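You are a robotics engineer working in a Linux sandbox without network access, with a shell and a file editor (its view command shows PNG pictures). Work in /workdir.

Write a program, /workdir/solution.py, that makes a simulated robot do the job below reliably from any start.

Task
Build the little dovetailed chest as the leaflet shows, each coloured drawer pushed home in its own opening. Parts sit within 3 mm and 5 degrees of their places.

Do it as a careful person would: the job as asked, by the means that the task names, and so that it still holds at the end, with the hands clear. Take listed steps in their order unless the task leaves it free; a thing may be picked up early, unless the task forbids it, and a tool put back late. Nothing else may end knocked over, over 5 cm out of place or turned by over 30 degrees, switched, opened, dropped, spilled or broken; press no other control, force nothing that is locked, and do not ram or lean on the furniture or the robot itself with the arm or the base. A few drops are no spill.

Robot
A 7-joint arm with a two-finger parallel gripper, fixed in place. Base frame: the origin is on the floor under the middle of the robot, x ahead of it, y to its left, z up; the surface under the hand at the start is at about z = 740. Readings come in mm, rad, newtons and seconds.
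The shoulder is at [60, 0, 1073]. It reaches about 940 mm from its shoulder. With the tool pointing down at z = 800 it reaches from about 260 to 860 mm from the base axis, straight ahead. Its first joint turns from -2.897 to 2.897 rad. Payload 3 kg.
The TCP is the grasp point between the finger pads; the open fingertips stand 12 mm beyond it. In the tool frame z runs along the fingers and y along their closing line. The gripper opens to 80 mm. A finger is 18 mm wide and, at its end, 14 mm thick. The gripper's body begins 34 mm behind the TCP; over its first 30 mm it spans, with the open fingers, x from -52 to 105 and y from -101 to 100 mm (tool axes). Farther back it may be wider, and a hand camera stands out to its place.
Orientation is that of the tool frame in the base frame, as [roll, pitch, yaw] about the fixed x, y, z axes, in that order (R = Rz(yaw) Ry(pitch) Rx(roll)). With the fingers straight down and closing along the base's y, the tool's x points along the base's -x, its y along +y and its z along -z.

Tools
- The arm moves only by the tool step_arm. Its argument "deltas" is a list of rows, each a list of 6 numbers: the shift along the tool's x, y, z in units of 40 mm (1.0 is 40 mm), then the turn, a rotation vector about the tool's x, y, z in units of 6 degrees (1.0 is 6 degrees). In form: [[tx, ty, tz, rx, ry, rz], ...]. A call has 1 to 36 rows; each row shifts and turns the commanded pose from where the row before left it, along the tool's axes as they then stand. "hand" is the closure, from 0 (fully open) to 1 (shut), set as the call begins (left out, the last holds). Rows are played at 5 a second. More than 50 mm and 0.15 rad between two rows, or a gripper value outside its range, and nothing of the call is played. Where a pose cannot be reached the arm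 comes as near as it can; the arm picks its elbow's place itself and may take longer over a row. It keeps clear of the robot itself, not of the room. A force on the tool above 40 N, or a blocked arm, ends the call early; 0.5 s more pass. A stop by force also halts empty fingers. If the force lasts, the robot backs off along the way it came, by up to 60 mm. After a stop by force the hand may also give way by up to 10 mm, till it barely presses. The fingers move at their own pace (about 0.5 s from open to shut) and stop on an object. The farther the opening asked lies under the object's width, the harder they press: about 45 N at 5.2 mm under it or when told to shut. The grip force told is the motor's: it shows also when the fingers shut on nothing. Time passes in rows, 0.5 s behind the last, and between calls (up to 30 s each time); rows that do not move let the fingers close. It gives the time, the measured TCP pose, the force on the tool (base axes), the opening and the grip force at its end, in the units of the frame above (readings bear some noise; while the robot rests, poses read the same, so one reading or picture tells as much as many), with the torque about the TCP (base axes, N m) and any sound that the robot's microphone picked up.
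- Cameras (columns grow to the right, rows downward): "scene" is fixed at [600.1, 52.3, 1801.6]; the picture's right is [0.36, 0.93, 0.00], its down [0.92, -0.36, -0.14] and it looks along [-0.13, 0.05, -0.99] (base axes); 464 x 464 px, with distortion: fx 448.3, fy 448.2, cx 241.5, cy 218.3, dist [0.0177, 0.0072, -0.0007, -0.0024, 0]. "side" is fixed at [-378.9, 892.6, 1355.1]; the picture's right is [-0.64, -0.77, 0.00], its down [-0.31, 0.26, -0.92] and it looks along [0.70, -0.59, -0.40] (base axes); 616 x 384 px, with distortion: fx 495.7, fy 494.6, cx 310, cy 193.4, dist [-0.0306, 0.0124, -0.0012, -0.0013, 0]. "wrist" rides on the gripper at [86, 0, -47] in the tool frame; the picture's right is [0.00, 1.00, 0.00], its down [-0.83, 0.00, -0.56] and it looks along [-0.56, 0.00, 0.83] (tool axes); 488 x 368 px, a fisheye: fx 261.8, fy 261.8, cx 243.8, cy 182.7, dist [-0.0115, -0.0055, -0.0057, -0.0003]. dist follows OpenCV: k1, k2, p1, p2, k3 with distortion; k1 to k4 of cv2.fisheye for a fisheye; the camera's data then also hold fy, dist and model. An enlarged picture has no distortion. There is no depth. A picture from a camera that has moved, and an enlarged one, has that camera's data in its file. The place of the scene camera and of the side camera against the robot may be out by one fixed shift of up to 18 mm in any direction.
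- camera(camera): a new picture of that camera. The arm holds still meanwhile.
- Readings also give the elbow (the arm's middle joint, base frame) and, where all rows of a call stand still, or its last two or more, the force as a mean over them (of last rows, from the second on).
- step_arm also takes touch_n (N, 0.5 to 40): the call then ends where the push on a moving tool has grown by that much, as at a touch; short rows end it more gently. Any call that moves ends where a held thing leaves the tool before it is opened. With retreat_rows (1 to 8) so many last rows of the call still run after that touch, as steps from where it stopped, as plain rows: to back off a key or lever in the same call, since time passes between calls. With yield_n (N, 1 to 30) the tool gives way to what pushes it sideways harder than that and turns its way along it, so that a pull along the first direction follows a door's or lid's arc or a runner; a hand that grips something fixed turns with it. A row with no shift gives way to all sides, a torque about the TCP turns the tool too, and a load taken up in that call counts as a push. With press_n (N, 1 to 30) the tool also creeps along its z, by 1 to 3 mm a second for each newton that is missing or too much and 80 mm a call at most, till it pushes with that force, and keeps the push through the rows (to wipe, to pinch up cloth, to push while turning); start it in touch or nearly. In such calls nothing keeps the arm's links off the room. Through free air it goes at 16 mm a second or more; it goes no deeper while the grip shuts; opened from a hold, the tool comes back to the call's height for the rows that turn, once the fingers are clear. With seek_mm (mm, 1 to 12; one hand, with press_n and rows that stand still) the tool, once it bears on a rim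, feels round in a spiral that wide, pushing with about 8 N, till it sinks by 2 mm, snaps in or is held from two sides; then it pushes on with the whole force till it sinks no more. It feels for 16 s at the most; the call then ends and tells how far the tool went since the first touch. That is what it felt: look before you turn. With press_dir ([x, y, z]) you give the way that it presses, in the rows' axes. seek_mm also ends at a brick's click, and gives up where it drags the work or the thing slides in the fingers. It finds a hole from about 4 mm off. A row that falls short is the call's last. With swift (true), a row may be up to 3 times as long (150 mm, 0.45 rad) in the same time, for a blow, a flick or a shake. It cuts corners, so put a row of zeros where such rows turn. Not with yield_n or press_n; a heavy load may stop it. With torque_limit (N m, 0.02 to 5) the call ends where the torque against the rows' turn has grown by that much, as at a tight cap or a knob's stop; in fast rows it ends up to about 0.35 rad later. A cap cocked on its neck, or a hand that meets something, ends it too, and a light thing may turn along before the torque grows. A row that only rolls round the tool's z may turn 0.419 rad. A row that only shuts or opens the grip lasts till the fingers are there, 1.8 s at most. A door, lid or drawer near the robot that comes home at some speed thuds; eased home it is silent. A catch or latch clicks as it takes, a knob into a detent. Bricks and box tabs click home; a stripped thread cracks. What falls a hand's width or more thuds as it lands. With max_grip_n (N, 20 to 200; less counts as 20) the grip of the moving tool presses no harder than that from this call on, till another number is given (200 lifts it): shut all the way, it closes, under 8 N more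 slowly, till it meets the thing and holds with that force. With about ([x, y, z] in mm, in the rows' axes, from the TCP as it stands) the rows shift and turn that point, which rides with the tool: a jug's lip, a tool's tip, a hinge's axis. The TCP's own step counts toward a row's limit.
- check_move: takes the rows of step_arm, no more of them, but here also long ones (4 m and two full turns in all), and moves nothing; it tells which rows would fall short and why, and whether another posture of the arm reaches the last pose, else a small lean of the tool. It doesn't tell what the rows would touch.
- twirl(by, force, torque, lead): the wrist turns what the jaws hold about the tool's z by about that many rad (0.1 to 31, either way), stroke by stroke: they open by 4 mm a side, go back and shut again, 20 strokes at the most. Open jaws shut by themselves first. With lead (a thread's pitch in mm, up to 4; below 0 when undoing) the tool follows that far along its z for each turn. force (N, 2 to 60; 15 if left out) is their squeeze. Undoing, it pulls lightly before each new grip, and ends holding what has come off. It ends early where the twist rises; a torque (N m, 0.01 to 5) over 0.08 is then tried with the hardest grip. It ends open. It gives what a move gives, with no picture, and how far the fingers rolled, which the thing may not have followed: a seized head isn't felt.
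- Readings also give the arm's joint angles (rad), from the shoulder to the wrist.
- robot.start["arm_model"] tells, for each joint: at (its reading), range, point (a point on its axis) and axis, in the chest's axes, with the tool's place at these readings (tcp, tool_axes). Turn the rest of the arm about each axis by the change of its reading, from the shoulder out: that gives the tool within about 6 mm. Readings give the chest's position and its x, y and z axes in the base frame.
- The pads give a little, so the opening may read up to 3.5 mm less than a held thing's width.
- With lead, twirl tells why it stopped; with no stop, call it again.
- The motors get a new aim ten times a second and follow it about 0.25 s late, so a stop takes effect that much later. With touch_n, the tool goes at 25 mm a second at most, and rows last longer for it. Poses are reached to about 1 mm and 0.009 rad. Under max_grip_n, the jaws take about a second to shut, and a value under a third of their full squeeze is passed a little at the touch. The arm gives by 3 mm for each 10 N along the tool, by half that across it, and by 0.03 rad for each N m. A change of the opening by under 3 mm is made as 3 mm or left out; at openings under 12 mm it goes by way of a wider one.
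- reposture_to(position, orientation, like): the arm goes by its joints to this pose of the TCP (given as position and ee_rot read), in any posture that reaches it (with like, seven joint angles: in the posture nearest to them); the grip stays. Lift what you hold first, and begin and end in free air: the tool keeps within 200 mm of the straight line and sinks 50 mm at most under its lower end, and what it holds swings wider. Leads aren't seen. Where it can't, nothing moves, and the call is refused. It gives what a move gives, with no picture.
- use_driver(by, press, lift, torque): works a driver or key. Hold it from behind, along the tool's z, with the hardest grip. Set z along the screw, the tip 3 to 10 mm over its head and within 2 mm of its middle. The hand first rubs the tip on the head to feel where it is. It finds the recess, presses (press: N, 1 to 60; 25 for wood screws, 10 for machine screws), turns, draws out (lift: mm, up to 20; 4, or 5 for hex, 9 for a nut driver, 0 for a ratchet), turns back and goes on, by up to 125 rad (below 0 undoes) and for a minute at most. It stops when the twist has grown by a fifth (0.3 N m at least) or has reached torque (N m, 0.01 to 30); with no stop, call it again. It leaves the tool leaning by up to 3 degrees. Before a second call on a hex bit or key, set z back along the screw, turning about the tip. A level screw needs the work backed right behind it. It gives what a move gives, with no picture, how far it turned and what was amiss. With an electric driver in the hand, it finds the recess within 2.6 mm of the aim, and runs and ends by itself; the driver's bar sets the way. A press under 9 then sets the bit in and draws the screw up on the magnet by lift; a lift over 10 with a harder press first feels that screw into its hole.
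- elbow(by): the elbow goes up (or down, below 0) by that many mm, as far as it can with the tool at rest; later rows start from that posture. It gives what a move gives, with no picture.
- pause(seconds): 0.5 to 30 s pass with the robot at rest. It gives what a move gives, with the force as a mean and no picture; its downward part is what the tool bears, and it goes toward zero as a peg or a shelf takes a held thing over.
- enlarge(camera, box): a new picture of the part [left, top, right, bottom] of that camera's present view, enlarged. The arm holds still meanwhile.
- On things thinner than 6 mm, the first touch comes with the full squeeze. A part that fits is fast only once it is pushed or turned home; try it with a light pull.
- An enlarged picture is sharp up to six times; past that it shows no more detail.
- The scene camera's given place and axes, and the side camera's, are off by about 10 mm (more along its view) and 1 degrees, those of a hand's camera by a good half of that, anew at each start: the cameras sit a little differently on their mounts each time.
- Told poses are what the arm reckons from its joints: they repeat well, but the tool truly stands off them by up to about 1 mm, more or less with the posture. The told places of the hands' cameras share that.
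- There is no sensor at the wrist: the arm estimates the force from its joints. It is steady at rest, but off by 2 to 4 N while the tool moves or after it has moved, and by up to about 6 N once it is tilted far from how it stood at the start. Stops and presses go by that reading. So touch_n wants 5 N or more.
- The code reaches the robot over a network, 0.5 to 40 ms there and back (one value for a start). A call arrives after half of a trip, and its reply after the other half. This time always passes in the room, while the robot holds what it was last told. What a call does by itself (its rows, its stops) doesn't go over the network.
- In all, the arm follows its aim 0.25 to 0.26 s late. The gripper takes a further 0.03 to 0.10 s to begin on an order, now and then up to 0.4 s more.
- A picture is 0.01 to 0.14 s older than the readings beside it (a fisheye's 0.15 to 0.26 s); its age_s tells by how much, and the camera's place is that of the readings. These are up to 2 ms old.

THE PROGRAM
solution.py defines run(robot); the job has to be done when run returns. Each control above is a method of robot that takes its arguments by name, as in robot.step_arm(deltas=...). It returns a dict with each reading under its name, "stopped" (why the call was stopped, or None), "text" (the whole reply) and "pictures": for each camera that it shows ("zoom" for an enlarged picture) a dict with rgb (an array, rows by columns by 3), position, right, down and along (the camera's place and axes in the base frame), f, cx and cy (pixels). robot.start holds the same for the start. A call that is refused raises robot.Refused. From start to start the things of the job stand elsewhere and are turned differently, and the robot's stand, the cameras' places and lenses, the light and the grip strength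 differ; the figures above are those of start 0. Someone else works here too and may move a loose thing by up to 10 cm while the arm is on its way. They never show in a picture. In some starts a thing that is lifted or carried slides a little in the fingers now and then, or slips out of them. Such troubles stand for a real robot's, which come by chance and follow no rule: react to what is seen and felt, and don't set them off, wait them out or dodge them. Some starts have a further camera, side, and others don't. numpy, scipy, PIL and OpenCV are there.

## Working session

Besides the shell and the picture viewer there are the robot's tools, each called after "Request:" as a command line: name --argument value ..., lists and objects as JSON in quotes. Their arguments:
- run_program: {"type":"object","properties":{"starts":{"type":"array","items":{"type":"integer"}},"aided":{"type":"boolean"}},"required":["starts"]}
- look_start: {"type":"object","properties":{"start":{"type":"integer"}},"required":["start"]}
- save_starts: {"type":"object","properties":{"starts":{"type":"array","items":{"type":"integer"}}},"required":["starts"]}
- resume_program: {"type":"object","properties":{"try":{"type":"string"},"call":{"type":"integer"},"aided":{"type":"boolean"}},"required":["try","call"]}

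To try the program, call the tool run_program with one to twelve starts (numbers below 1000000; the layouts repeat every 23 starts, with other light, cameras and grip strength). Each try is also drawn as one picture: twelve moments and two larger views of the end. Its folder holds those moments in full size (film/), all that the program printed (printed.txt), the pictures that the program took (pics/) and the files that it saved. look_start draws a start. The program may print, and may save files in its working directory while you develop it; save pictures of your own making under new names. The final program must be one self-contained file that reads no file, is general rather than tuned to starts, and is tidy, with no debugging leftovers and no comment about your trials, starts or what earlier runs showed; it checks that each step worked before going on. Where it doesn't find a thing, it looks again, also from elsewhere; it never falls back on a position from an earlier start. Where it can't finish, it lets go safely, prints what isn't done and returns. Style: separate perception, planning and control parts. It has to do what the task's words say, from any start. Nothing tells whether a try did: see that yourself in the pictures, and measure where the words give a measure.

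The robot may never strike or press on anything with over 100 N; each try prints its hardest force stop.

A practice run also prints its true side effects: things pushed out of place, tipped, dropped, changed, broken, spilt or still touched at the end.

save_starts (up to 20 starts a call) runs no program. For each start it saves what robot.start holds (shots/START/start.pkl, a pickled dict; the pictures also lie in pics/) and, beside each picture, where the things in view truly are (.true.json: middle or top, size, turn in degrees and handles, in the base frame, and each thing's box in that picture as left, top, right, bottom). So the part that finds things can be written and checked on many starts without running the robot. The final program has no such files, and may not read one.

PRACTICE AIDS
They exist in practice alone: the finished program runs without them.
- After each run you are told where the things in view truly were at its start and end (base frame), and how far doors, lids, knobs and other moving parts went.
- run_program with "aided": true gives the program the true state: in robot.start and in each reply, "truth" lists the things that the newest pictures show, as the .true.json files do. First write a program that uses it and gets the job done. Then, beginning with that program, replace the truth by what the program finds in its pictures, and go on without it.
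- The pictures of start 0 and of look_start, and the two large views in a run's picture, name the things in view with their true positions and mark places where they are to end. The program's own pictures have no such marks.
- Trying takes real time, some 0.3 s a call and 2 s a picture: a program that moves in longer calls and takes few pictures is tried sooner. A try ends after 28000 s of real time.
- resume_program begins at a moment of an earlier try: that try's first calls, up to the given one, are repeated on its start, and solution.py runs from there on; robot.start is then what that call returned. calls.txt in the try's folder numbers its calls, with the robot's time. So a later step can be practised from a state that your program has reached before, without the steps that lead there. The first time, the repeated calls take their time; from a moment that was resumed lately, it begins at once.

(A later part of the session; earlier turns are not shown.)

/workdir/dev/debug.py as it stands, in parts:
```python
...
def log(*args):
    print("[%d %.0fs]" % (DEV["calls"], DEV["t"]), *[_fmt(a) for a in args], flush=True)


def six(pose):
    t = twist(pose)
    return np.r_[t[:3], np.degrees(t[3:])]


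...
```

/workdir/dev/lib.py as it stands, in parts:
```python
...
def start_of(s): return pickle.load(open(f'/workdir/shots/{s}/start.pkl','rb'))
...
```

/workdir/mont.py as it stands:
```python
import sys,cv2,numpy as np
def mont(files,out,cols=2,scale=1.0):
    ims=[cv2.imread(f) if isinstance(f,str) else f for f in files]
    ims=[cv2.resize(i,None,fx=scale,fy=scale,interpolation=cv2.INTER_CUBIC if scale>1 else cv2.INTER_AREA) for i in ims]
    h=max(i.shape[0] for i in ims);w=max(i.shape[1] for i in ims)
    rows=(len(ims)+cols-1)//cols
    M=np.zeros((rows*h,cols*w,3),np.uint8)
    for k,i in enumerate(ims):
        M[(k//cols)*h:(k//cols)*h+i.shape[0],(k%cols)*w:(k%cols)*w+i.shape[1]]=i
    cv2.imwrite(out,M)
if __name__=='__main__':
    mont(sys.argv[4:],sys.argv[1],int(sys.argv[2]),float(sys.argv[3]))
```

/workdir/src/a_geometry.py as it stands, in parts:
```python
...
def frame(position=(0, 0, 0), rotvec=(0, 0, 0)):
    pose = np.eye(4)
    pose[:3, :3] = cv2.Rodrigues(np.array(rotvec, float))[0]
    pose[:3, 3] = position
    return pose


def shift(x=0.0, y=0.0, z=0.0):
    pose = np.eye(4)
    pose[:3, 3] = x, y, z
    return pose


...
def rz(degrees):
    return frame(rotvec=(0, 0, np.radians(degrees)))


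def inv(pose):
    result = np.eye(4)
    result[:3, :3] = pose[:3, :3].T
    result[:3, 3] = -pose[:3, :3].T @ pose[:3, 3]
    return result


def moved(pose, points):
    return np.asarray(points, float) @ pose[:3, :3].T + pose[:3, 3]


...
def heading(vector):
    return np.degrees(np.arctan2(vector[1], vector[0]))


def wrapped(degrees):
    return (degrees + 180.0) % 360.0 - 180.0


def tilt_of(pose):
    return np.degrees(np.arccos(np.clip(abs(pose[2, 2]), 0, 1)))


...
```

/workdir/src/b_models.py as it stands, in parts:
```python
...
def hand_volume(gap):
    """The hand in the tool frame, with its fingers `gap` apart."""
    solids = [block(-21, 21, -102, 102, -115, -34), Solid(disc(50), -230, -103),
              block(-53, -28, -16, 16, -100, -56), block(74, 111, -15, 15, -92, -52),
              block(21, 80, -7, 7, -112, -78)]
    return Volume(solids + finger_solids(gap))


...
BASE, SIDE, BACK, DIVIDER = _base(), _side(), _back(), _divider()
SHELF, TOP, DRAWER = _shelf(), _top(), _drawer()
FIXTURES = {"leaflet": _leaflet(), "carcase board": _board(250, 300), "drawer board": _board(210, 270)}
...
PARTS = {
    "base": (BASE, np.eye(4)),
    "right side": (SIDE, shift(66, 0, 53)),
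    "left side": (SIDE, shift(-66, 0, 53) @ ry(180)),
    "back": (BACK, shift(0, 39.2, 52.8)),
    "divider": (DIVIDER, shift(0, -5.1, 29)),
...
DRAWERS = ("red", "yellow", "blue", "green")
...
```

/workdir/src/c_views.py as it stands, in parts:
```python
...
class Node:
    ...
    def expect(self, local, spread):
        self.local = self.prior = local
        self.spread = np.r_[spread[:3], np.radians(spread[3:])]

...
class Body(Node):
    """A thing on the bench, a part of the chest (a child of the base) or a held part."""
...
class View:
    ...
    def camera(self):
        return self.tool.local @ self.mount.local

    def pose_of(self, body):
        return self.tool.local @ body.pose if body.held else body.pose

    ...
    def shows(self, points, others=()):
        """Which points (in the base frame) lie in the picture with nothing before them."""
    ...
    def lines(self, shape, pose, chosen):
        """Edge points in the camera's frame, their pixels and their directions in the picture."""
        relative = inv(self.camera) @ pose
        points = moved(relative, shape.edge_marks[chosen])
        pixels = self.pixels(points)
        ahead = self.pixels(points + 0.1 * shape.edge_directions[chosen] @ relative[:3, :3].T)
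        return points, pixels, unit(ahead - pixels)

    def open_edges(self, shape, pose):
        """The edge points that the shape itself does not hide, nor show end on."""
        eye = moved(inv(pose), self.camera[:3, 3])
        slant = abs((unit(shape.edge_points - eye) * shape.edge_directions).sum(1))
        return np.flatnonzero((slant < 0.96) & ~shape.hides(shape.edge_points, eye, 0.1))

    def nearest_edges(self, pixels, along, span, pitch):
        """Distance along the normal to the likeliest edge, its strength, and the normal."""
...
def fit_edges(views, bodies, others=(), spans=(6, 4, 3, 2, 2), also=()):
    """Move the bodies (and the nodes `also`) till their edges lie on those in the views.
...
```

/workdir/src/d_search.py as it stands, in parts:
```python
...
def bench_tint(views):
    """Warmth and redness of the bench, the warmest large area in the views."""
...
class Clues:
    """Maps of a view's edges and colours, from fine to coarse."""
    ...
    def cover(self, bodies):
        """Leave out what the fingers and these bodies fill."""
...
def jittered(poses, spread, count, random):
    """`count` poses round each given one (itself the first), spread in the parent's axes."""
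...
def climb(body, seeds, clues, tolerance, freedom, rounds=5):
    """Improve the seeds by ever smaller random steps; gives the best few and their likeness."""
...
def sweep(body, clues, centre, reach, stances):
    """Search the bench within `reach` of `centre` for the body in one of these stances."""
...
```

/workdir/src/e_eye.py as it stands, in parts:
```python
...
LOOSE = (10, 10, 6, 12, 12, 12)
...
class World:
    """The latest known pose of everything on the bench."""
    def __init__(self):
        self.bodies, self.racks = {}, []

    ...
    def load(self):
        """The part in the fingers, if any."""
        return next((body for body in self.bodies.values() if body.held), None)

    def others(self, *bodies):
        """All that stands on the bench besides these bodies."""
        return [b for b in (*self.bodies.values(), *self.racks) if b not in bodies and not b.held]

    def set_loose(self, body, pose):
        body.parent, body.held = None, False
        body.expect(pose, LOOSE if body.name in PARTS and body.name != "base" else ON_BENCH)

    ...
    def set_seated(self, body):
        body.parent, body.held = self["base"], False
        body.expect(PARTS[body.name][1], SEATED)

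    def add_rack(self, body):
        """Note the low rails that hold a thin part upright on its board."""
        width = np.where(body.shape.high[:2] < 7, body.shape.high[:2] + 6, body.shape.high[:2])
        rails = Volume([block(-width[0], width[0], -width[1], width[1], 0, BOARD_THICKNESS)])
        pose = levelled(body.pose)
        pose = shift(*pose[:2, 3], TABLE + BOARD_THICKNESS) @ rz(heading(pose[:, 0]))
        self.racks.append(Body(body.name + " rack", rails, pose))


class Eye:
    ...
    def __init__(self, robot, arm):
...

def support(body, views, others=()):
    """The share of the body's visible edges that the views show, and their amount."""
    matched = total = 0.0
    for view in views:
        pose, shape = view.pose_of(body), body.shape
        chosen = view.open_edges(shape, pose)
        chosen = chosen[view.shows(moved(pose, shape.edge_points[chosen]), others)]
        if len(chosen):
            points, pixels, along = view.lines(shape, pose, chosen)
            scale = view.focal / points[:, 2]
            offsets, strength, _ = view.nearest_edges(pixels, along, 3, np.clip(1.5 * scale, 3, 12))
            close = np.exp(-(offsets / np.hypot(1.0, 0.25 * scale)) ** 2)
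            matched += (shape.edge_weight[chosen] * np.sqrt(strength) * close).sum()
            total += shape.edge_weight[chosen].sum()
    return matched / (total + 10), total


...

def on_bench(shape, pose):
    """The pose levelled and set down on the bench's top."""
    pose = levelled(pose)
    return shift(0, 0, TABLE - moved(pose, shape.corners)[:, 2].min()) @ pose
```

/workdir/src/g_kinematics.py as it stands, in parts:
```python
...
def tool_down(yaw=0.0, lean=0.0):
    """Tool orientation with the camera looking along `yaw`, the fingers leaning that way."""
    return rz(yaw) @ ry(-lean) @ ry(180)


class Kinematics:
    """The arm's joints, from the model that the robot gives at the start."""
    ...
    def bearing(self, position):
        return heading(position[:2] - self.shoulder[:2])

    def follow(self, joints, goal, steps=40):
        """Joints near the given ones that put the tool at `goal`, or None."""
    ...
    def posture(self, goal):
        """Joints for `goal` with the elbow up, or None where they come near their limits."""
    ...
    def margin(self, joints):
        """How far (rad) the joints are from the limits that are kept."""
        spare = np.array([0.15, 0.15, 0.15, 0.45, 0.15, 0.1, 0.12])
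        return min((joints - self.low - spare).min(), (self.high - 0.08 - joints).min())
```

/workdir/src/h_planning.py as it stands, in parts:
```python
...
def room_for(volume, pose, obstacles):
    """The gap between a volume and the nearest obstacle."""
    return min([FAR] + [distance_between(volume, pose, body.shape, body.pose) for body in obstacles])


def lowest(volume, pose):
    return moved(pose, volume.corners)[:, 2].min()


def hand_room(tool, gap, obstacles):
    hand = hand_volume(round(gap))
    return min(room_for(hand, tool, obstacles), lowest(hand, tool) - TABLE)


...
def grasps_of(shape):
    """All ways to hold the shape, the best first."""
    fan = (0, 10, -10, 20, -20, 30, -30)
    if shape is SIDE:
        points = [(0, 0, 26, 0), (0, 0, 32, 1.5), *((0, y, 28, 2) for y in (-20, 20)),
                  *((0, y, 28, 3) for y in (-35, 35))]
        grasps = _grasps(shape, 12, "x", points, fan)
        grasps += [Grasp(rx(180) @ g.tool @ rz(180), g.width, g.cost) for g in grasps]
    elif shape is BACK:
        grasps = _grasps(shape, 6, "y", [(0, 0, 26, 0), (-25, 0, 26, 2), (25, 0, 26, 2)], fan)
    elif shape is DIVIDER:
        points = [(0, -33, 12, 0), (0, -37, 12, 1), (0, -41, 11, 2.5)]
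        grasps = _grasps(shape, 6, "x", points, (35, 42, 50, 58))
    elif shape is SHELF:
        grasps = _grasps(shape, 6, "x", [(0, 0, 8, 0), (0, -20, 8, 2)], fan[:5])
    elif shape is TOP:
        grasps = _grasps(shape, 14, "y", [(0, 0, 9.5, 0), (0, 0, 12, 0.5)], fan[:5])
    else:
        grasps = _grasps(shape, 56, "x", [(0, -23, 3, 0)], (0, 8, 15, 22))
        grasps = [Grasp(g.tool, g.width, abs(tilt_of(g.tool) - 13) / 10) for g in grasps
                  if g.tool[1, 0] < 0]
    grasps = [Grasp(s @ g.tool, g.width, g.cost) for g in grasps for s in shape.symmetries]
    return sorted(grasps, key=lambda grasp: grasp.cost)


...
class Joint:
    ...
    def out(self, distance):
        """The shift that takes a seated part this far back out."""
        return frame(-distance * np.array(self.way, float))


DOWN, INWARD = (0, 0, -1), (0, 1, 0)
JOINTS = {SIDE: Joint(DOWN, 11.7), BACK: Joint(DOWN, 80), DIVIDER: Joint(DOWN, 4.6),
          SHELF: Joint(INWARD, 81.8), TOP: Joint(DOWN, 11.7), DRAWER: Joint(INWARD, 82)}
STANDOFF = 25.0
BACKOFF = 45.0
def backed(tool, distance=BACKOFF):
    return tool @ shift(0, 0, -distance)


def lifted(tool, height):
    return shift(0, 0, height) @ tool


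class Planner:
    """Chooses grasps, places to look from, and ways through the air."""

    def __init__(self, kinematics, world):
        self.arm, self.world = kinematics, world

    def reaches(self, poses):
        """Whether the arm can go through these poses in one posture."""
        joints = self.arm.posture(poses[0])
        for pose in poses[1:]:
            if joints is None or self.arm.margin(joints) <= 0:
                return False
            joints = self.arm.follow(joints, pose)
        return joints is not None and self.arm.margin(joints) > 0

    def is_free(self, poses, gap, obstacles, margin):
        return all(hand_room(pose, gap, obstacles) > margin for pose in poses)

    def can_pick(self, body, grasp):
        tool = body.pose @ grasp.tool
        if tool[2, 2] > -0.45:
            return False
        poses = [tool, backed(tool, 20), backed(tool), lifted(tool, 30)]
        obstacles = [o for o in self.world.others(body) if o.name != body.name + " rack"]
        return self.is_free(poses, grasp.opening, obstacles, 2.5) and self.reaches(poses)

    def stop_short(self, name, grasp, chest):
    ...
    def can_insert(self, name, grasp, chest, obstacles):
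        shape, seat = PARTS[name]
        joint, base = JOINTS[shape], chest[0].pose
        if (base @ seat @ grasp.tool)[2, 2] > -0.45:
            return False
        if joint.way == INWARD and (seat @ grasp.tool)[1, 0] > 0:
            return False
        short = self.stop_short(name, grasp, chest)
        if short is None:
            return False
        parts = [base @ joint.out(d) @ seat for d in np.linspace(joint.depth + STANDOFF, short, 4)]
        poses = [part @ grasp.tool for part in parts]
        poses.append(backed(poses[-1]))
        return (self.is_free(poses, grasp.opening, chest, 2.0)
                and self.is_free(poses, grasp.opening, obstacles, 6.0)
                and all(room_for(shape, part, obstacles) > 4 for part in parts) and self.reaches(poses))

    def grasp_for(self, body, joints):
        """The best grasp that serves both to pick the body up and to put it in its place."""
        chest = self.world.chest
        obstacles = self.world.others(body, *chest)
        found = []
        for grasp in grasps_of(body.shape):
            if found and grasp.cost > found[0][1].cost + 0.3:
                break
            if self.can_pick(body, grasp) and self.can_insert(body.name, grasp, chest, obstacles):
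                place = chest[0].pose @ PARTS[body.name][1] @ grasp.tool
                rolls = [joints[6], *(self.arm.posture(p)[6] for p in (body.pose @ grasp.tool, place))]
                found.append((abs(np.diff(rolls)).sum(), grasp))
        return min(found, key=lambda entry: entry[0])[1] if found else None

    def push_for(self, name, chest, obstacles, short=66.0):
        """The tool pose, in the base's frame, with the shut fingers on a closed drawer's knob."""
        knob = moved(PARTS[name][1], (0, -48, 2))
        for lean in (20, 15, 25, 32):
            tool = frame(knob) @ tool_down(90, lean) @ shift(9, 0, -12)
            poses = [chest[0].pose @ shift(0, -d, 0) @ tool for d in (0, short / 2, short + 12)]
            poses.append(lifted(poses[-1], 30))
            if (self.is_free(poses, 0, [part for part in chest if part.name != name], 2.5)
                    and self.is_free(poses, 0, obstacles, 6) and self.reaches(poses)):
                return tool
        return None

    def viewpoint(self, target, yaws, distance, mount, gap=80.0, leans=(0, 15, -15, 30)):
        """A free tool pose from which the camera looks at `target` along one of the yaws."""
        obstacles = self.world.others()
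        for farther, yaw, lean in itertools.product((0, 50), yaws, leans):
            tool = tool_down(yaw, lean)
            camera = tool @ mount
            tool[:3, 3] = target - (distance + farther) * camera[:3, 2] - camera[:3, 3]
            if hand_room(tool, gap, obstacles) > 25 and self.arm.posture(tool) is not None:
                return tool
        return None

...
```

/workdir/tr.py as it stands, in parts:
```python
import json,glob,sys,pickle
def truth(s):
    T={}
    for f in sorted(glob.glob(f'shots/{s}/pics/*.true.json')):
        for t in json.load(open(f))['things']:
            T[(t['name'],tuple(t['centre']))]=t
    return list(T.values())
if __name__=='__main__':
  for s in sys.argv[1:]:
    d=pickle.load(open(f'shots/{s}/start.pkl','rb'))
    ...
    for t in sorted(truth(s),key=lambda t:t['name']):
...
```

View /workdir/v/a.png

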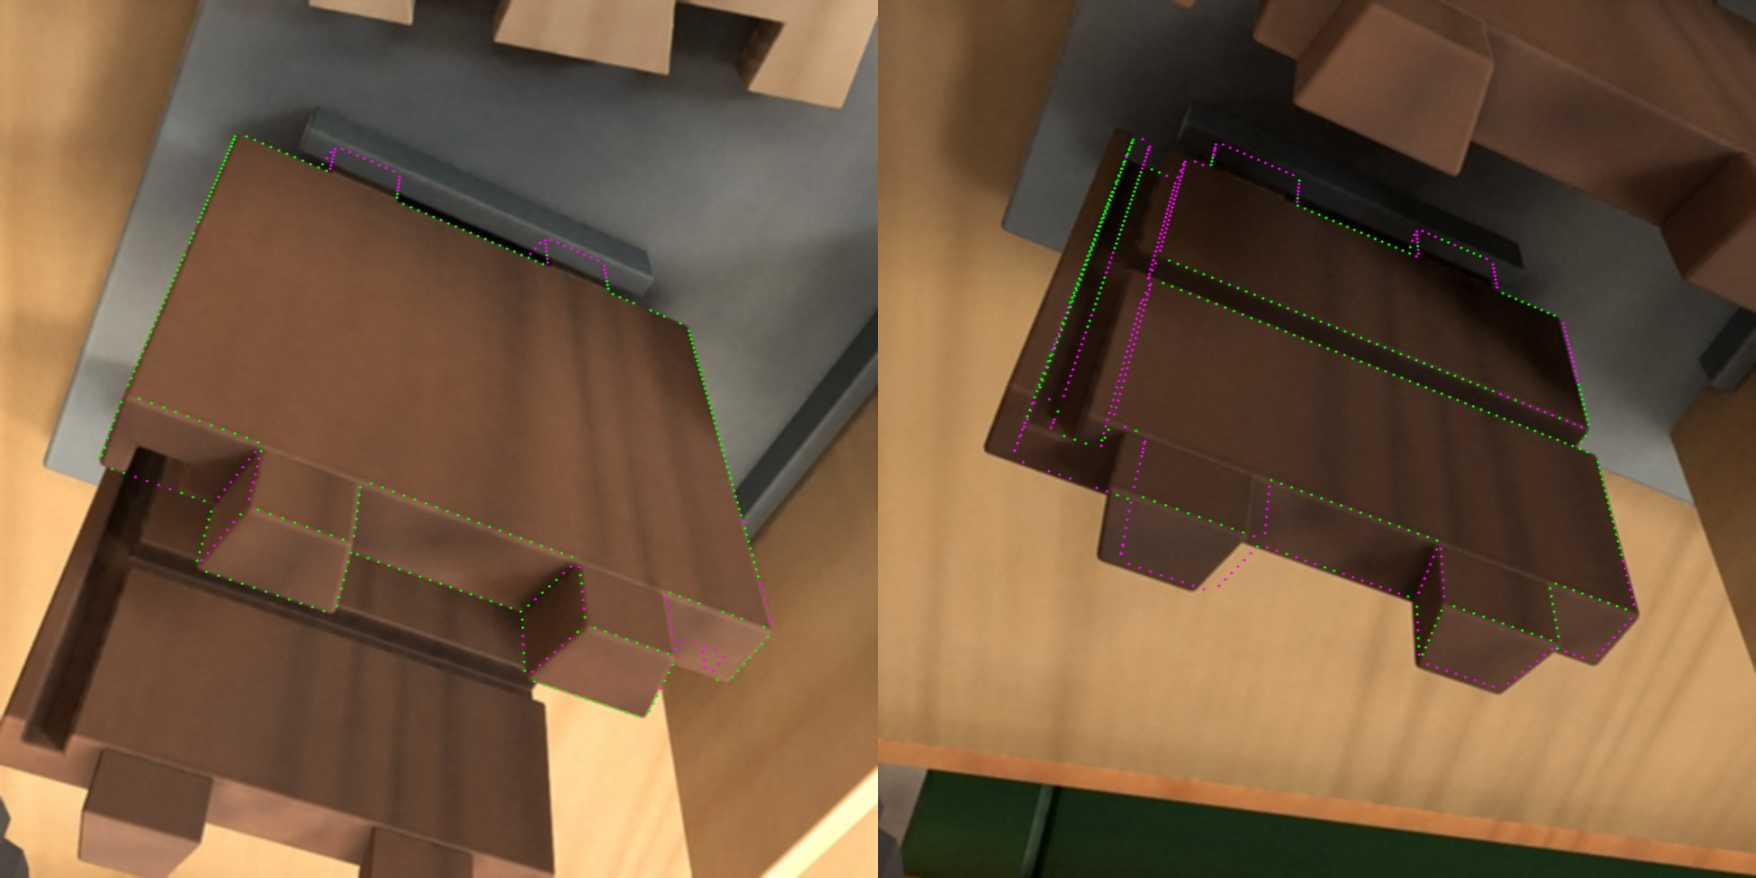

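View /workdir/v/b.png

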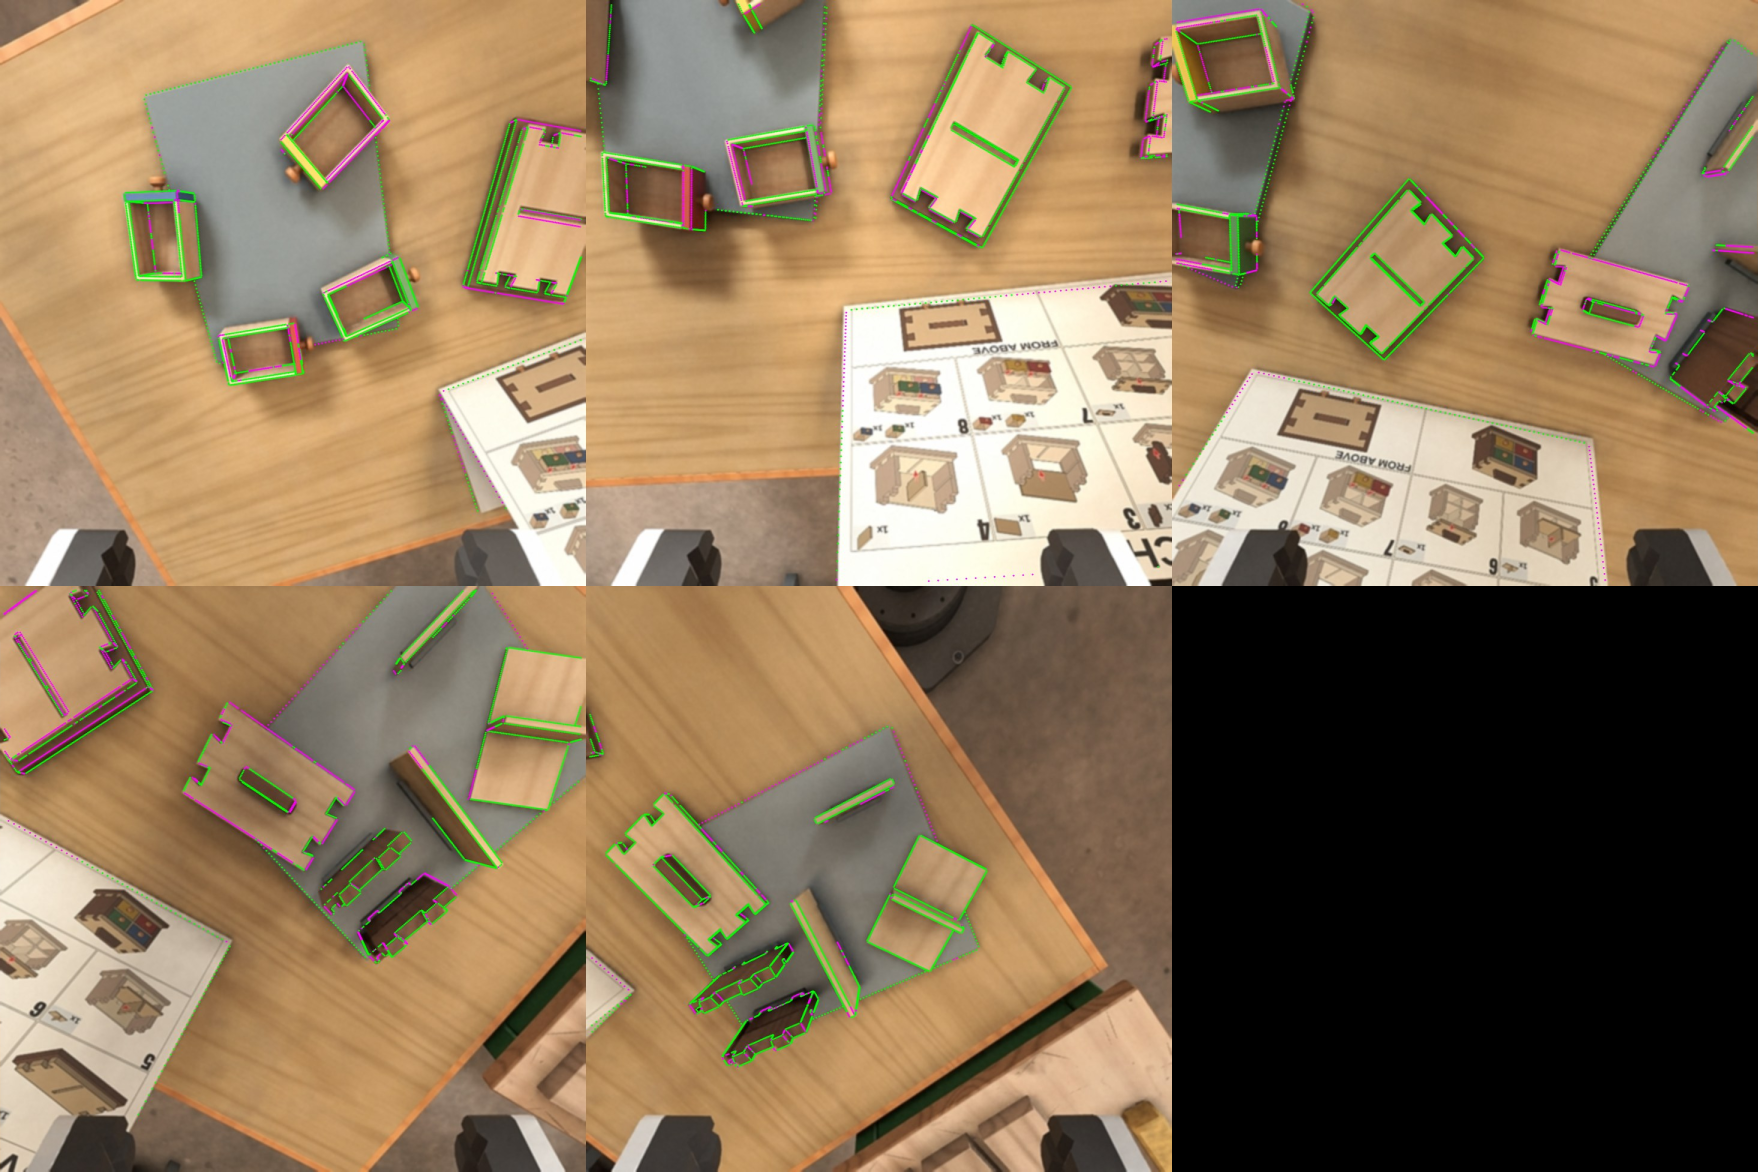

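```bash
cd /workdir && python3 - <<'E'
p='/workdir/src/e_eye.py';s=open(p).read()
a=s.index("def support(body");b=s.index("def on_bench(")
s=s[:a]+'''def edge_matches(body, views, others=()):
    """The amount of the body's visible edges that the views bear out, and the whole amount."""
    matched = total = 0.0
    for view in views:
        pose, shape = view.pose_of(body), body.shape
        chosen = view.open_edges(shape, pose)
        rest = [other for other in others if other is not body]
        chosen = chosen[view.shows(moved(pose, shape.edge_points[chosen]), rest)]
        if len(chosen):
            points, pixels, along = view.lines(shape, pose, chosen)
            scale = view.focal / points[:, 2]
            offsets, strength, _ = view.nearest_edges(pixels, along, 3, np.clip(1.5 * scale, 3, 12))
            close = np.exp(-(offsets / np.hypot(1.0, 0.25 * scale)) ** 2)
            matched += (shape.edge_weight[chosen] * np.sqrt(strength) * close).sum()
            total += shape.edge_weight[chosen].sum()
    return matched, total


def support(body, views, others=()):
    """The share of the body's visible edges that the views bear out."""
    matched, total = edge_matches(body, views, others)
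    return matched / (total + 10)


def best_fit(body, poses, views, others, world, spans=(6, 4, 3, 2, 2)):
    """Fit a loose body from each of the poses and keep the best; gives its lead over the next."""
    results = []
    for pose in poses:
        world.set_loose(body, pose)
        for view in views:
            view.tool.local = view.tool.prior
        fit_edges(views, [body], others, spans)
        matched, total = edge_matches(body, views, others)
        results.append((matched - 0.35 * total, body.local, [view.tool.local for view in views]))
    results.sort(key=lambda result: -result[0])
    world.set_loose(body, results[0][1])
    for view, tool in zip(views, results[0][2]):
        view.tool.local = tool
    return results[0][0] - results[min(1, len(results) - 1)][0]


def tell_apart(body, views, others, world):
    """Choose among the body's lookalike poses; gives the lead of the best."""
    lead = np.inf
    for _ in range(2 if len(body.shape.lookalikes) > 1 else 0):
        poses = [body.pose @ turn for turn in body.shape.lookalikes]
        lead = best_fit(body, poses, views, others, world, (4, 3, 2))
    return lead


def nearer_than(body, view, others):
    """The other parts that may stand between the camera and the body."""
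    eye = view.camera[:3, 3]
    limit = np.linalg.norm(view.pose_of(body)[:3, 3] - eye)
    return [other for other in others if other.name in PARTS and other.name != "base"
            and np.linalg.norm(view.pose_of(other)[:3, 3] - eye) < limit]


def guesses_near(body, views, eye, others, tolerance):
    """The body's expected pose and those near it at which it best matches the views."""
    clues = [eye.clues([view], nearer_than(body, view, others))[0] for view in views]
    freedom = np.array([1, 1, 0.3, 0.1, 0.1, 1] if body.name == "base" else [1, 1, 0.5, 1, 1, 1])
    seeds = jittered(body.pose[None], tolerance * freedom, 12, np.random.default_rng(1))
    return [body.pose, *climb(body, seeds, clues, tolerance, freedom, 6)[0][:3]]


def calibrate(eye, world, views):
    """Find how the camera sits on the hand from views of the base from several sides."""
    base = world["base"]
    guess, found = base.pose, []
    for view in views:
        world.set_loose(base, guess)
        base.expect(guesses_near(base, [view], eye, (), 9)[1], LOOSE)
        fit_edges([view], [base], (), (8, 6, 4, 3, 2, 2))
        log("calib view", support(base, [view]), base.pose[:3, 3])  #dev
        if support(base, [view]) > 0.4:
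            found.append((view, base.pose))
    world.set_loose(base, on_bench(BASE, guess))
    if len(found) < 3:
        return False
    for view, pose in found:
        view.tool.local = base.pose @ inv(pose) @ view.tool.local
    views = [view for view, _ in found]
    fit_edges(views, [base], (), (3,) * 6, [eye.mount])
    lead = tell_apart(base, views, (), world)
    world.set_loose(base, on_bench(BASE, base.pose))
    fit_edges(views, [base], (), (3, 2, 2, 2), [eye.mount])
    log("calibrated", support(base, views), lead, six(inv(eye.mount.prior) @ eye.mount.local), six(base.pose))  #dev
    return support(base, views) > 0.5


'''+s[b:]
s=s.replace('''    def add_rack(self, body):
        """Note the low rails that hold a thin part upright on its board."""
''','''    def imagined(self, base_pose):
        """A copy with the chest at another pose."""
        world = World()
        world.racks = self.racks
        world.bodies = {name: Body(name, b.shape, b.pose) for name, b in self.bodies.items()}
        world["base"].local = base_pose
        for part in self.chest[1:]:
            world.set_seated(world[part.name])
        return world

    def add_rack(self, body):
        """Note the low rails that hold a thin part upright on its board."""
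''')
s=s.replace('self.racks.append(Body(body.name + " rack", rails, pose))','self.racks.append(Body("rack", rails, pose))')
open(p,'w').write(s)

p='/workdir/src/h_planning.py';s=open(p).read()
s=s.replace('''    def __init__(self, kinematics, world):
        self.arm, self.world = kinematics, world
''','''    def __init__(self, kinematics, world, caution=0.0):
        self.arm, self.world, self.caution = kinematics, world, caution
''')
s=s.replace('''            if joints is None or self.arm.margin(joints) <= 0:
                return False
            joints = self.arm.follow(joints, pose)
        return joints is not None and self.arm.margin(joints) > 0
''','''            if joints is None or self.arm.margin(joints) <= self.caution / 100:
                return False
            joints = self.arm.follow(joints, pose)
        return joints is not None and self.arm.margin(joints) > self.caution / 100
''')
s=s.replace('''        obstacles = [o for o in self.world.others(body) if o.name != body.name + " rack"]
        return self.is_free(poses, grasp.opening, obstacles, 2.5) and self.reaches(poses)
''','''        return self.is_free(poses, grasp.opening, self.world.others(body), 2.5) and self.reaches(poses)
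''')
s=s.replace('''                and self.is_free(poses, grasp.opening, obstacles, 6.0)
                and all(room_for(shape, part, obstacles) > 4 for part in parts) and self.reaches(poses))
''','''                and self.is_free(poses, grasp.opening, obstacles, 5 + self.caution)
                and all(room_for(shape, part, obstacles) > 3 + self.caution for part in parts)
                and self.reaches(poses))
''')
s=s.replace("and self.is_free(poses, 0, obstacles, 6) and","and self.is_free(poses, 0, obstacles, 5 + self.caution) and")
s=s.replace('[(0, -23, 3, 0)], (0, 8, 15, 22))','[(0, -23, 8, 0)], (0, 8, 15, 22))')
s=s.replace('''    def viewpoint(self''','''    def effort(self, names):
        """The summed cost of the grasps for these parts in turn, or None if one has no grasp."""
        world, total = self.world, 0.0
        for name in names:
            body = world[name]
            grasp = self.grasp_for(body)
            if grasp is None:
                return None
            world.set_seated(body)
            if name in DRAWERS and self.push_for(name) is None:
                return None
            total += grasp.cost
        return total

    def sliding_way(self, site):
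        """Poses through which the chest can slide and turn to `site`, or None."""
        start, obstacles = self.world["base"].pose, self.world.others(*self.world.chest)
        need = min(8.0, room_for(BASE, start, obstacles) - 0.5)
        step = site[:3, 3] - start[:3, 3]
        turn = wrapped(heading(site[:, 0]) - heading(start[:, 0]))
        slides = np.linspace(0, 1, 2 + int(np.linalg.norm(step) / 10))
        for angle, when in itertools.product((turn, turn - 360 * np.sign(turn)), (1.0, 0.5, 0.0)):
            turns = np.linspace(0, angle, 2 + int(abs(angle) / 6))
            stages = ([(s, 0) for s in slides if s < when] + [(when, t) for t in turns]
                      + [(s, angle) for s in slides if s > when])
            way = [frame(s * step) @ start @ rz(t) for s, t in stages]
            if all(room_for(BASE, pose, obstacles) > need for pose in way):
                return way
        return None

    def way_to_site(self, names):
        """The chest's way to the nearest pose at which all these parts can be fitted, or None."""
        base = self.world["base"].pose
        fixtures = [o for o in self.world.others() if o.name in FIXTURES]
        bench = ConvexHull(np.vstack([moved(o.pose, o.shape.corners)[:, :2]
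                                      for o in (*fixtures, self.world["base"])])).equations
        steps = np.arange(-120, 121, 30.0)
        sites = [(np.hypot(x, y) / 40 + abs(turn) / 150, shift(x, y) @ base @ rz(turn))
                 for x, y, turn in itertools.product(steps, steps, np.arange(-165, 181, 15))]
        best = np.inf, None
        for cost, site in sorted(sites, key=lambda entry: entry[0]):
            if cost >= best[0]:
                break
            footprint = moved(site, BASE.corners[:8])[:, :2]
            if (footprint @ bench[:, :2].T + bench[:, 2]).max() > 25:
                continue
            world = self.world.imagined(site)
            if cost and room_for(BASE, site, world.others(*world.chest)) < 12:
                continue
            effort = Planner(self.arm, world, 6.0).effort(names)
            if effort is not None and cost + effort < best[0]:
                way = self.sliding_way(site) if cost else []
                best = best if way is None else (cost + effort, way)
        return best[1]

    def viewpoint(self''')
s=s.replace("def grasp_for(self, body, joints):","def grasp_for(self, body, joints=None):")
s=s.replace('''                place = chest[0].pose @ PARTS[body.name][1] @ grasp.tool
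''','''                if joints is None:
                    return grasp
                place = chest[0].pose @ PARTS[body.name][1] @ grasp.tool
''')
s=s.replace('''    def push_for(self, name, chest, obstacles, short=66.0):
        """The tool pose, in the base's frame, with the shut fingers on a closed drawer's knob."""
''','''    def push_for(self, name, short=55.0):
        """The tool pose, in the base's frame, with the shut fingers on a closed drawer's knob."""
        chest = self.world.chest
        obstacles = self.world.others(*chest)
''')
open(p,'w').write(s)
E
cat > dev/t6.py <<'E'
exec(open('/workdir/dev/lib.py').read())
exec(open('/workdir/dev/debug.py').read())
import os;os.chdir('/workdir')
D=pickle.load(open('dev/worlds.pkl','rb'))
for s in map(int,sys.argv[1:]):
    K=Kinematics(start_of(s));w=World()
    for n,P in D[s].items(): w.bodies[n]=Body(n,PARTS[n][0] if n in PARTS else FIXTURES[n],P)
    for n in ('right side','left side','back','divider'): w.add_rack(w[n])
    pl=Planner(K,w);t=time.time()
    g={n:pl.grasp_for(w[n]) for n in ('right side','left side')}
    first=min(g,key=lambda n:g[n].cost if g[n] else 99)
    w.set_seated(w[first]);names=[n for n in PARTS if n not in('base',first)]
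    way=pl.way_to_site(names);b=w['base'].pose
    if way is None: print(s,'NO SITE',time.time()-t);continue
    site=way[-1] if way else b
    w2=w.imagined(site);p2=Planner(K,w2,6.);cs=[]
    for n in names: cs.append(round(p2.grasp_for(w2[n]).cost,1));w2.set_seated(w2[n])
    print(s,{n[0]:x and x.cost for n,x in g.items()},'%.0fs'%(time.time()-t),'shift',(site-b)[:2,3],'turn',round(wrapped(heading(site[:,0])-heading(b[:,0]))),'n',len(way),'backdir',round(wrapped(heading(site[:,1])-K.bearing(site[:3,3]))),'r',round(np.linalg.norm(site[:2,3]-K.shoulder[:2])),cs,flush=True)
E
cat > dev/t7.py <<'E'
exec(open('/workdir/dev/lib.py').read())
D=pickle.load(open('/workdir/dev/fitted.pkl','rb'));W={}
for s in D:
    V,B=D[s];tint=bench_tint(V);C=[Clues(v,tint) for v in V];W[s]={n:b.pose for n,b in B.items()};found=[b for n,b in B.items() if 'board' not in n]
    for name in FIXTURES:
        if name in B: continue
        for c in C:c.cover(found)
        b=Body(name,FIXTURES[name],np.eye(4));P,sc=sweep(b,C,B['base'].pose[:3,3],600,[np.eye(4)]);W[s][name]=P[0];b.local=P[0]
        if name=='leaflet': found.append(b)
        print(s,name,sc[0],(P[0]-B['base'].pose)[:2,3])
pickle.dump(W,open('/workdir/dev/worlds.pkl','wb'))
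E
python3 dev/t7.py | awk '{printf "%s; ", $0}' | cut -c1-2500; echo; timeout 500 python3 dev/t6.py 0 1 2 3
```

```text
1 leaflet 0.5419454300295797 [347.5   16.68]; 2 leaflet 0.5864673331522438 [275.37 170.38]; 2 carcase board 0.6297697357344495 [-206.58  196.03]; 3 leaflet 0.6310547506397857 [156.44 270.52]; 3 carcase board 0.7823261236395305 [-209.62  173.14]; 4 leaflet 0.6163437979410921 [254.8  239.93]; 4 drawer board 0.6857299852019862 [ 179.62 -143.95]; 5 leaflet 0.30923737565050574 [116.18 253.32]; 5 drawer board 0.704700016711611 [ 115.17 -209.43]; 6 carcase board 0.7615580654968919 [-111.85  331.84]; 7 leaflet 0.6248863562276349 [204.43 -47.82]; 7 carcase board 0.7714236855787044 [-99.32 271.44]; 8 leaflet 0.5824308706601793 [193.47 135.6 ]; 8 drawer board 0.7845918453280445 [ 136.42 -230.24]; 9 leaflet 0.1887344411528618 [173.78 301.2 ]; 9 carcase board 0.640566678306583 [-179.97  197.13]; 10 leaflet 0.5550152609119742 [ 207.47 -124.48]; 10 carcase board 0.7099669865719855 [146.67 277.61]; 10 drawer board 0.8132815912220913 [-245.8  -101.93]; 11 leaflet 0.29178031196645826 [299.9  174.47]; 11 carcase board 0.7610045841874495 [-222.19  200.49]; 12 leaflet 0.32125454633895617 [  -9.7  -577.18]; 12 carcase board 0.6988576120431144 [-241.16  112.06]; 13 leaflet 0.6127949300993536 [221.46 115.05]; 13 carcase board 0.6574234051458815 [-265.09  145.43]; 15 leaflet 0.5801469819966737 [323.49 -13.93]; 15 carcase board 0.7426449078466797 [ -5.14 247.  ]; 16 leaflet 0.3813622311941265 [250.95 -45.9 ]; 16 drawer board 0.804907643343859 [ -90.49 -229.86]; 17 leaflet 0.5174228433909658 [236.17   1.81]; 17 carcase board 0.7667286159810107 [-102.3  246.7]; 19 leaflet 0.5894912732205453 [264.94  16.44]; 19 carcase board 0.7651473003073771 [-106.24  285.04]; 21 leaflet 0.5202285327248691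 [175.31 215.57]; 21 carcase board 0.7361755326165755 [-237.81  128.11]; 21 drawer board 0.7718254179542595 [ 145.7  -239.17]; 

0 {'r': 0.0, 'l': 0.0} 196s shift [ 0. 30.] turn -150 n 31 backdir 80 r 538 [0.0, 0.0, 5.0, 0.0, 0.0, np.float64(0.2), np.float64(0.2), np.float64(0.2), np.float64(0.2)]
```

```bash
cd /workdir && python3 - <<'E'
p='/workdir/src/h_planning.py';s=open(p).read()
a=s.index("class Planner:");b=s.index("    def viewpoint(self")
s=s[:a]+'''def is_free(tools, gap, obstacles, margin):
    return all(hand_room(tool, gap, obstacles) > margin for tool in tools)


def parts_before(name):
    """The chest as it stands, at the origin, when this part is due."""
    names = list(PARTS)[:max(3, list(PARTS).index(name))]
    return [Body(other, *PARTS[other]) for other in names if other != name]


def clears_chest(name, tool, gap, margin):
    hand = hand_volume(round(gap))
    return room_for(hand, tool, parts_before(name)) > margin and lowest(hand, tool) > BASE.low[2] + 5


@lru_cache(maxsize=None)
def release_gap(name, grasp):
    """How far from home the part is let go to keep the hand off the chest; None if that fails."""
    shape, seat = PARTS[name]
    joint, tool = JOINTS[shape], seat @ grasp.tool
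    if tool[2, 2] > -0.45 or (joint.way == INWARD and tool[1, 0] > 0):
        return None
    for short in np.arange(20, 56, 2.0) if shape is DRAWER else [0.0]:
        tools = [joint.out(d) @ tool for d in np.linspace(short, joint.depth, 4)]
        tools += [backed(tools[0], d) for d in (20, BACKOFF)]
        if all(clears_chest(name, t, grasp.opening, 3.5 if short else 2.0) for t in tools):
            return short
    return None


@lru_cache(maxsize=None)
def pushes_of(name):
    """Tool poses, in the base's frame, with the shut fingers on the knob of a drawer that is home."""
    knob = frame(moved(PARTS[name][1], (0, -48, 2)))
    tools = [knob @ tool_down(90, lean) @ shift(9, 0, -12) for lean in (20, 15, 26, 33)]
    return [tool for tool in tools if clears_chest(name, shift(0, 3, 0) @ tool, 0, 2.0)]


class Planner:
    """Chooses grasps, the chest's place, places to look from, and ways through the air."""

    def __init__(self, kinematics, world):
        self.arm, self.world = kinematics, world

    def reaches(self, poses, spare=0.0):
        """Whether the arm can go through these poses in one posture."""
        joints = self.arm.posture(poses[0])
        for pose in poses[1:]:
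            if joints is None or self.arm.margin(joints) <= spare:
                return False
            joints = self.arm.follow(joints, pose)
        return joints is not None and self.arm.margin(joints) > spare

    def can_pick(self, body, grasp, obstacles):
        tool = body.pose @ grasp.tool
        poses = [tool, backed(tool, 20), backed(tool), lifted(tool, 30)]
        return tool[2, 2] < -0.45 and is_free(poses, grasp.opening, obstacles, 2.5) and self.reaches(poses)

    def can_insert(self, name, grasp, base, obstacles, spare=0.0):
        shape, seat = PARTS[name]
        joint, short = JOINTS[shape], release_gap(name, grasp)
        if short is None:
            return False
        parts = [base @ joint.out(d) @ seat for d in np.linspace(joint.depth + STANDOFF, short, 3)]
        poses = [part @ grasp.tool for part in parts]
        poses.append(backed(poses[-1]))
        return (all(room_for(shape, part, obstacles) > 3 + spare for part in parts)
                and is_free(poses, grasp.opening, obstacles, 4 + spare) and self.reaches(poses, spare / 100))

    def push_for(self, name, base, obstacles, spare=0.0):
        """A pose from `pushes_of` with which the arm can push the drawer in, or None."""
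        for tool in pushes_of(name):
            poses = [base @ shift(0, -d, 0) @ tool for d in (0, 35, 70)]
            poses.append(lifted(poses[-1], 30))
            if is_free(poses, 0, obstacles, 4 + spare) and self.reaches(poses, spare / 100):
                return tool
        return None

    def grasp_for(self, body, joints):
        """The best grasp that serves both to pick the body up and to put it in its place."""
        world, found = self.world, []
        base, obstacles = world["base"].pose, world.others(body, *world.chest)
        for grasp in grasps_of(body.shape):
            if found and grasp.cost > found[0][1].cost + 0.3:
                break
            if self.can_pick(body, grasp, world.others(body)) and self.can_insert(body.name, grasp, base, obstacles):
                tools = body.pose @ grasp.tool, base @ PARTS[body.name][1] @ grasp.tool
                rolls = [joints, *(self.arm.posture(tool) for tool in tools)]
                found.append((abs(np.diff([r[6] for r in rolls if r is not None])).sum(), grasp))
        return min(found, key=lambda entry: entry[0])[1] if found else None

    def sliding_way(self, site):
        """Poses through which the chest can slide and turn to `site`, or None."""
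        start, obstacles = self.world["base"].pose, self.world.others(*self.world.chest)
        need = min(8.0, room_for(BASE, start, obstacles) - 0.5)
        step = site[:3, 3] - start[:3, 3]
        turn = wrapped(heading(site[:, 0]) - heading(start[:, 0]))
        slides = np.linspace(0, 1, 2 + int(np.linalg.norm(step) / 10))
        for angle, when in itertools.product((turn, turn - 360 * np.sign(turn)), (1.0, 0.5, 0.0)):
            turns = np.linspace(0, angle, 2 + int(abs(angle) / 6))
            stages = ([(s, 0) for s in slides if s < when] + [(when, t) for t in turns]
                      + [(s, angle) for s in slides if s > when])
            way = [frame(s * step) @ start @ rz(t) for s, t in stages]
            if all(room_for(BASE, pose, obstacles) > need for pose in way):
                return way
        return None

    def sites(self):
        """Free poses for the chest near the present one, with the cost of getting there."""
        world = self.world
        base, obstacles = world["base"], world.others(*world.chest)
        known = [base, *(o for o in obstacles if o.name in FIXTURES)]
        bench = ConvexHull(np.vstack([moved(o.pose, o.shape.corners)[:, :2] for o in known])).equations
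        steps = np.arange(-120, 121, 30.0)
        moves = [(np.hypot(x, y) / 40 + abs(turn) / 150, x, y, turn)
                 for x, y, turn in itertools.product(steps, steps, np.arange(-165, 181, 15))]
        for cost, x, y, turn in sorted(moves):
            site = shift(x, y) @ base.pose @ rz(turn)
            overhang = (moved(site, BASE.corners[:8])[:, :2] @ bench[:, :2].T + bench[:, 2]).max()
            if cost == 0 or (overhang < 25 and room_for(BASE, site, obstacles) > 12):
                yield cost, site

    def way_to_site(self, names):
        """The chest's way to a near pose at which these parts can be fitted in turn, or None."""
        world, needs = self.world, []
        for count, name in enumerate(names, 1):
            obstacles = [o for o in world.others(*world.chest) if o.name not in names[:count]]
            grasps = (g for g in grasps_of(world[name].shape)
                      if release_gap(name, g) is not None and self.can_pick(world[name], g, obstacles))
            needs.append((name, list(itertools.islice(grasps, 8)), obstacles))

        def extra_cost(site, name, grasps, obstacles):
            chest = [Body(part.name, part.shape, site @ part.pose) for part in parts_before(name)]
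            for grasp in grasps:
                tool = world[name].pose @ grasp.tool
                if (self.can_insert(name, grasp, site, obstacles, 6.0)
                        and is_free([tool, backed(tool)], grasp.opening, chest, 10)):
                    if name in DRAWERS and self.push_for(name, site, obstacles, 6.0) is None:
                        break
                    return grasp.cost - grasps[0].cost
            return np.inf

        best, way = np.inf, None
        for cost, site in self.sites():
            if cost > best - 0.5:
                break
            for need in needs:
                cost += extra_cost(site, *need)
                if cost >= best:
                    needs.insert(0, needs.pop([n is need for n in needs].index(True)))
                    break
            else:
                found = [] if np.allclose(site, world["base"].pose) else self.sliding_way(site)
                if found is not None:
                    best, way = cost, found
        return way

'''+s[b:]
open(p,'w').write(s)
p='/workdir/src/e_eye.py';s=open(p).read()
a=s.index("    def imagined(");b=s.index("    def add_rack(")
s=s[:a]+s[b:]
open(p,'w').write(s)
E
cat > dev/t6.py <<'E'
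exec(open('/workdir/dev/lib.py').read())
exec(open('/workdir/dev/debug.py').read())
import os;os.chdir('/workdir')
D=pickle.load(open('dev/worlds.pkl','rb'))
for s in map(int,sys.argv[1:]):
    K=Kinematics(start_of(s));w=World()
    for n,P in D[s].items(): w.bodies[n]=Body(n,PARTS[n][0] if n in PARTS else FIXTURES[n],P)
    for n in ('right side','left side','back','divider'): w.add_rack(w[n])
    pl=Planner(K,w);t=time.time()
    g={n:pl.grasp_for(w[n],K.home) for n in ('right side','left side')}
    first=min(g,key=lambda n:g[n].cost if g[n] else 99)
    w.set_seated(w[first]);names=[n for n in PARTS if n not in('base',first)]
    way=pl.way_to_site(names);b=w['base'].pose;t=time.time()-t
    if way is None: print(s,'NO SITE',t);continue
    site=way[-1] if way else b
    w['base'].local=site;cs=[]
    for n in names: x=pl.grasp_for(w[n],K.home);cs.append(x and round(float(x.cost),1));w.set_seated(w[n])
    print(s,{n[0]:x and x.cost for n,x in g.items()},'%.0fs'%t,'shift',(site-b)[:2,3],'turn',round(wrapped(heading(site[:,0])-heading(b[:,0]))),'n',len(way),'backdir',round(wrapped(heading(site[:,1])-K.bearing(site[:3,3]))),'r',round(np.linalg.norm(site[:2,3]-K.shoulder[:2])),cs,flush=True)
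E
python3 - <<'E'
exec(open('/workdir/dev/lib.py').read())
for n in list(PARTS)[1:]:
    print(n,[(g.tool[1:3,3].round().tolist(),round(tilt_of(g.tool)),release_gap(n,g)) for g in grasps_of(PARTS[n][0]) if release_gap(n,g) is not None][:7], [round(tilt_of(t)) for t in pushes_of(n)] if n in DRAWERS else '')
E
(timeout 560 python3 dev/t6.py 0 1 2 3 4 6 7 8 10 > v/l1.txt 2>&1 &  timeout 560 python3 dev/t6.py 11 13 14 15 16 17 19 21 5 > v/l2.txt 2>&1; wait); cat v/l1.txt v/l2.txt
```

```text
right side [([0.0, 26.0], 0, 0.0), ([0.0, 26.0], 0, 0.0), ([0.0, 26.0], 10, 0.0), ([0.0, 26.0], 10, 0.0), ([0.0, 26.0], 10, 0.0), ([0.0, 26.0], 10, 0.0), ([0.0, 32.0], 0, 0.0)] 
left side [([-0.0, -26.0], 0, 0.0), ([-0.0, -26.0], 0, 0.0), ([-0.0, -26.0], 10, 0.0), ([-0.0, -26.0], 10, 0.0), ([-0.0, -26.0], 10, 0.0), ([-0.0, -26.0], 10, 0.0), ([-0.0, -32.0], 0, 0.0)] 
back [([0.0, 26.0], 0, 0.0), ([0.0, 26.0], 0, 0.0), ([0.0, 26.0], 0, 0.0), ([0.0, 26.0], 0, 0.0), ([0.0, 26.0], 10, 0.0), ([0.0, 26.0], 10, 0.0), ([0.0, 26.0], 10, 0.0)] 
divider [([-33.0, 12.0], 50, 0.0), ([-37.0, 12.0], 42, 0.0), ([-37.0, 12.0], 42, 0.0), ([-33.0, 12.0], 58, 0.0), ([-37.0, 12.0], 50, 0.0), ([-41.0, 11.0], 42, 0.0), ([-41.0, 11.0], 42, 0.0)] 
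shelf [([0.0, 8.0], 0, 0.0), ([0.0, 8.0], 0, 0.0), ([0.0, 8.0], 10, 0.0), ([0.0, 8.0], 10, 0.0), ([0.0, 8.0], 10, 0.0), ([0.0, 8.0], 10, 0.0), ([-20.0, 8.0], 0, 0.0)] 
top [([0.0, 10.0], 0, 0.0), ([0.0, 10.0], 0, 0.0), ([0.0, 10.0], 0, 0.0), ([0.0, 10.0], 0, 0.0), ([0.0, 12.0], 0, 0.0), ([0.0, 12.0], 0, 0.0), ([0.0, 12.0], 0, 0.0)] 
red [([-23.0, 8.0], 15, np.float64(52.0)), ([-23.0, 8.0], 22, np.float64(36.0))] [20, 26, 33]
yellow [([-23.0, 8.0], 15, np.float64(52.0)), ([-23.0, 8.0], 22, np.float64(36.0))] [20, 26, 33]
blue [([-23.0, 8.0], 15, np.float64(28.0)), ([-23.0, 8.0], 8, np.float64(26.0)), ([-23.0, 8.0], 22, np.float64(30.0)), ([-23.0, 8.0], 0, np.float64(26.0))] [20, 15, 26, 33]
green [([-23.0, 8.0], 15, np.float64(28.0)), ([-23.0, 8.0], 8, np.float64(26.0)), ([-23.0, 8.0], 22, np.float64(30.0)), ([-23.0, 8.0], 0, np.float64(26.0))] [20, 15, 26, 33]
0 {'r': 0.0, 'l': 0.0} 4s shift [ 0. 30.] turn -150 n 31 backdir 80 r 538 [0.0, 0.0, 5.0, 0.0, 0.0, 0.2, 0.2, 0.2, 0.2]
1 NO SITE 1.4423420429229736
2 {'r': 1.0, 'l': 3.5} 3s shift [-60. -30.] turn 60 n 19 backdir -33 r 520 [3.5, 0.0, 5.2, 0.0, 0.0, 0.2, 0.2, 0.2, 1.3]
3 NO SITE 1.3569822311401367
4 NO SITE 1.2273118495941162
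6 NO SITE 1.37980318069458
7 NO SITE 1.2885568141937256
8 NO SITE 1.3512020111083984
10 NO SITE 1.743290901184082
11 NO SITE 2.7240257263183594
13 {'r': 0.0, 'l': 3.5} 1s shift [0. 0.] turn 0 n 0 backdir -40 r 651 [3.5, 0.0, 5.2, 0.0, 0.0, 0.2, 0.2, 0.5, 0.2]
14 NO SITE 1.7181501388549805
15 NO SITE 1.545567274093628
16 NO SITE 1.7307219505310059
17 NO SITE 3.421586275100708
19 NO SITE 1.1453802585601807
21 {'r': 0.0, 'l': 1.0} 4s shift [-60. -60.] turn -45 n 18 backdir -164 r 554 [1.0, 0.0, 5.2, 0.0, 0.0, 0.2, 0.2, 0.2, 0.2]
5 NO SITE 2.6094977855682373
```

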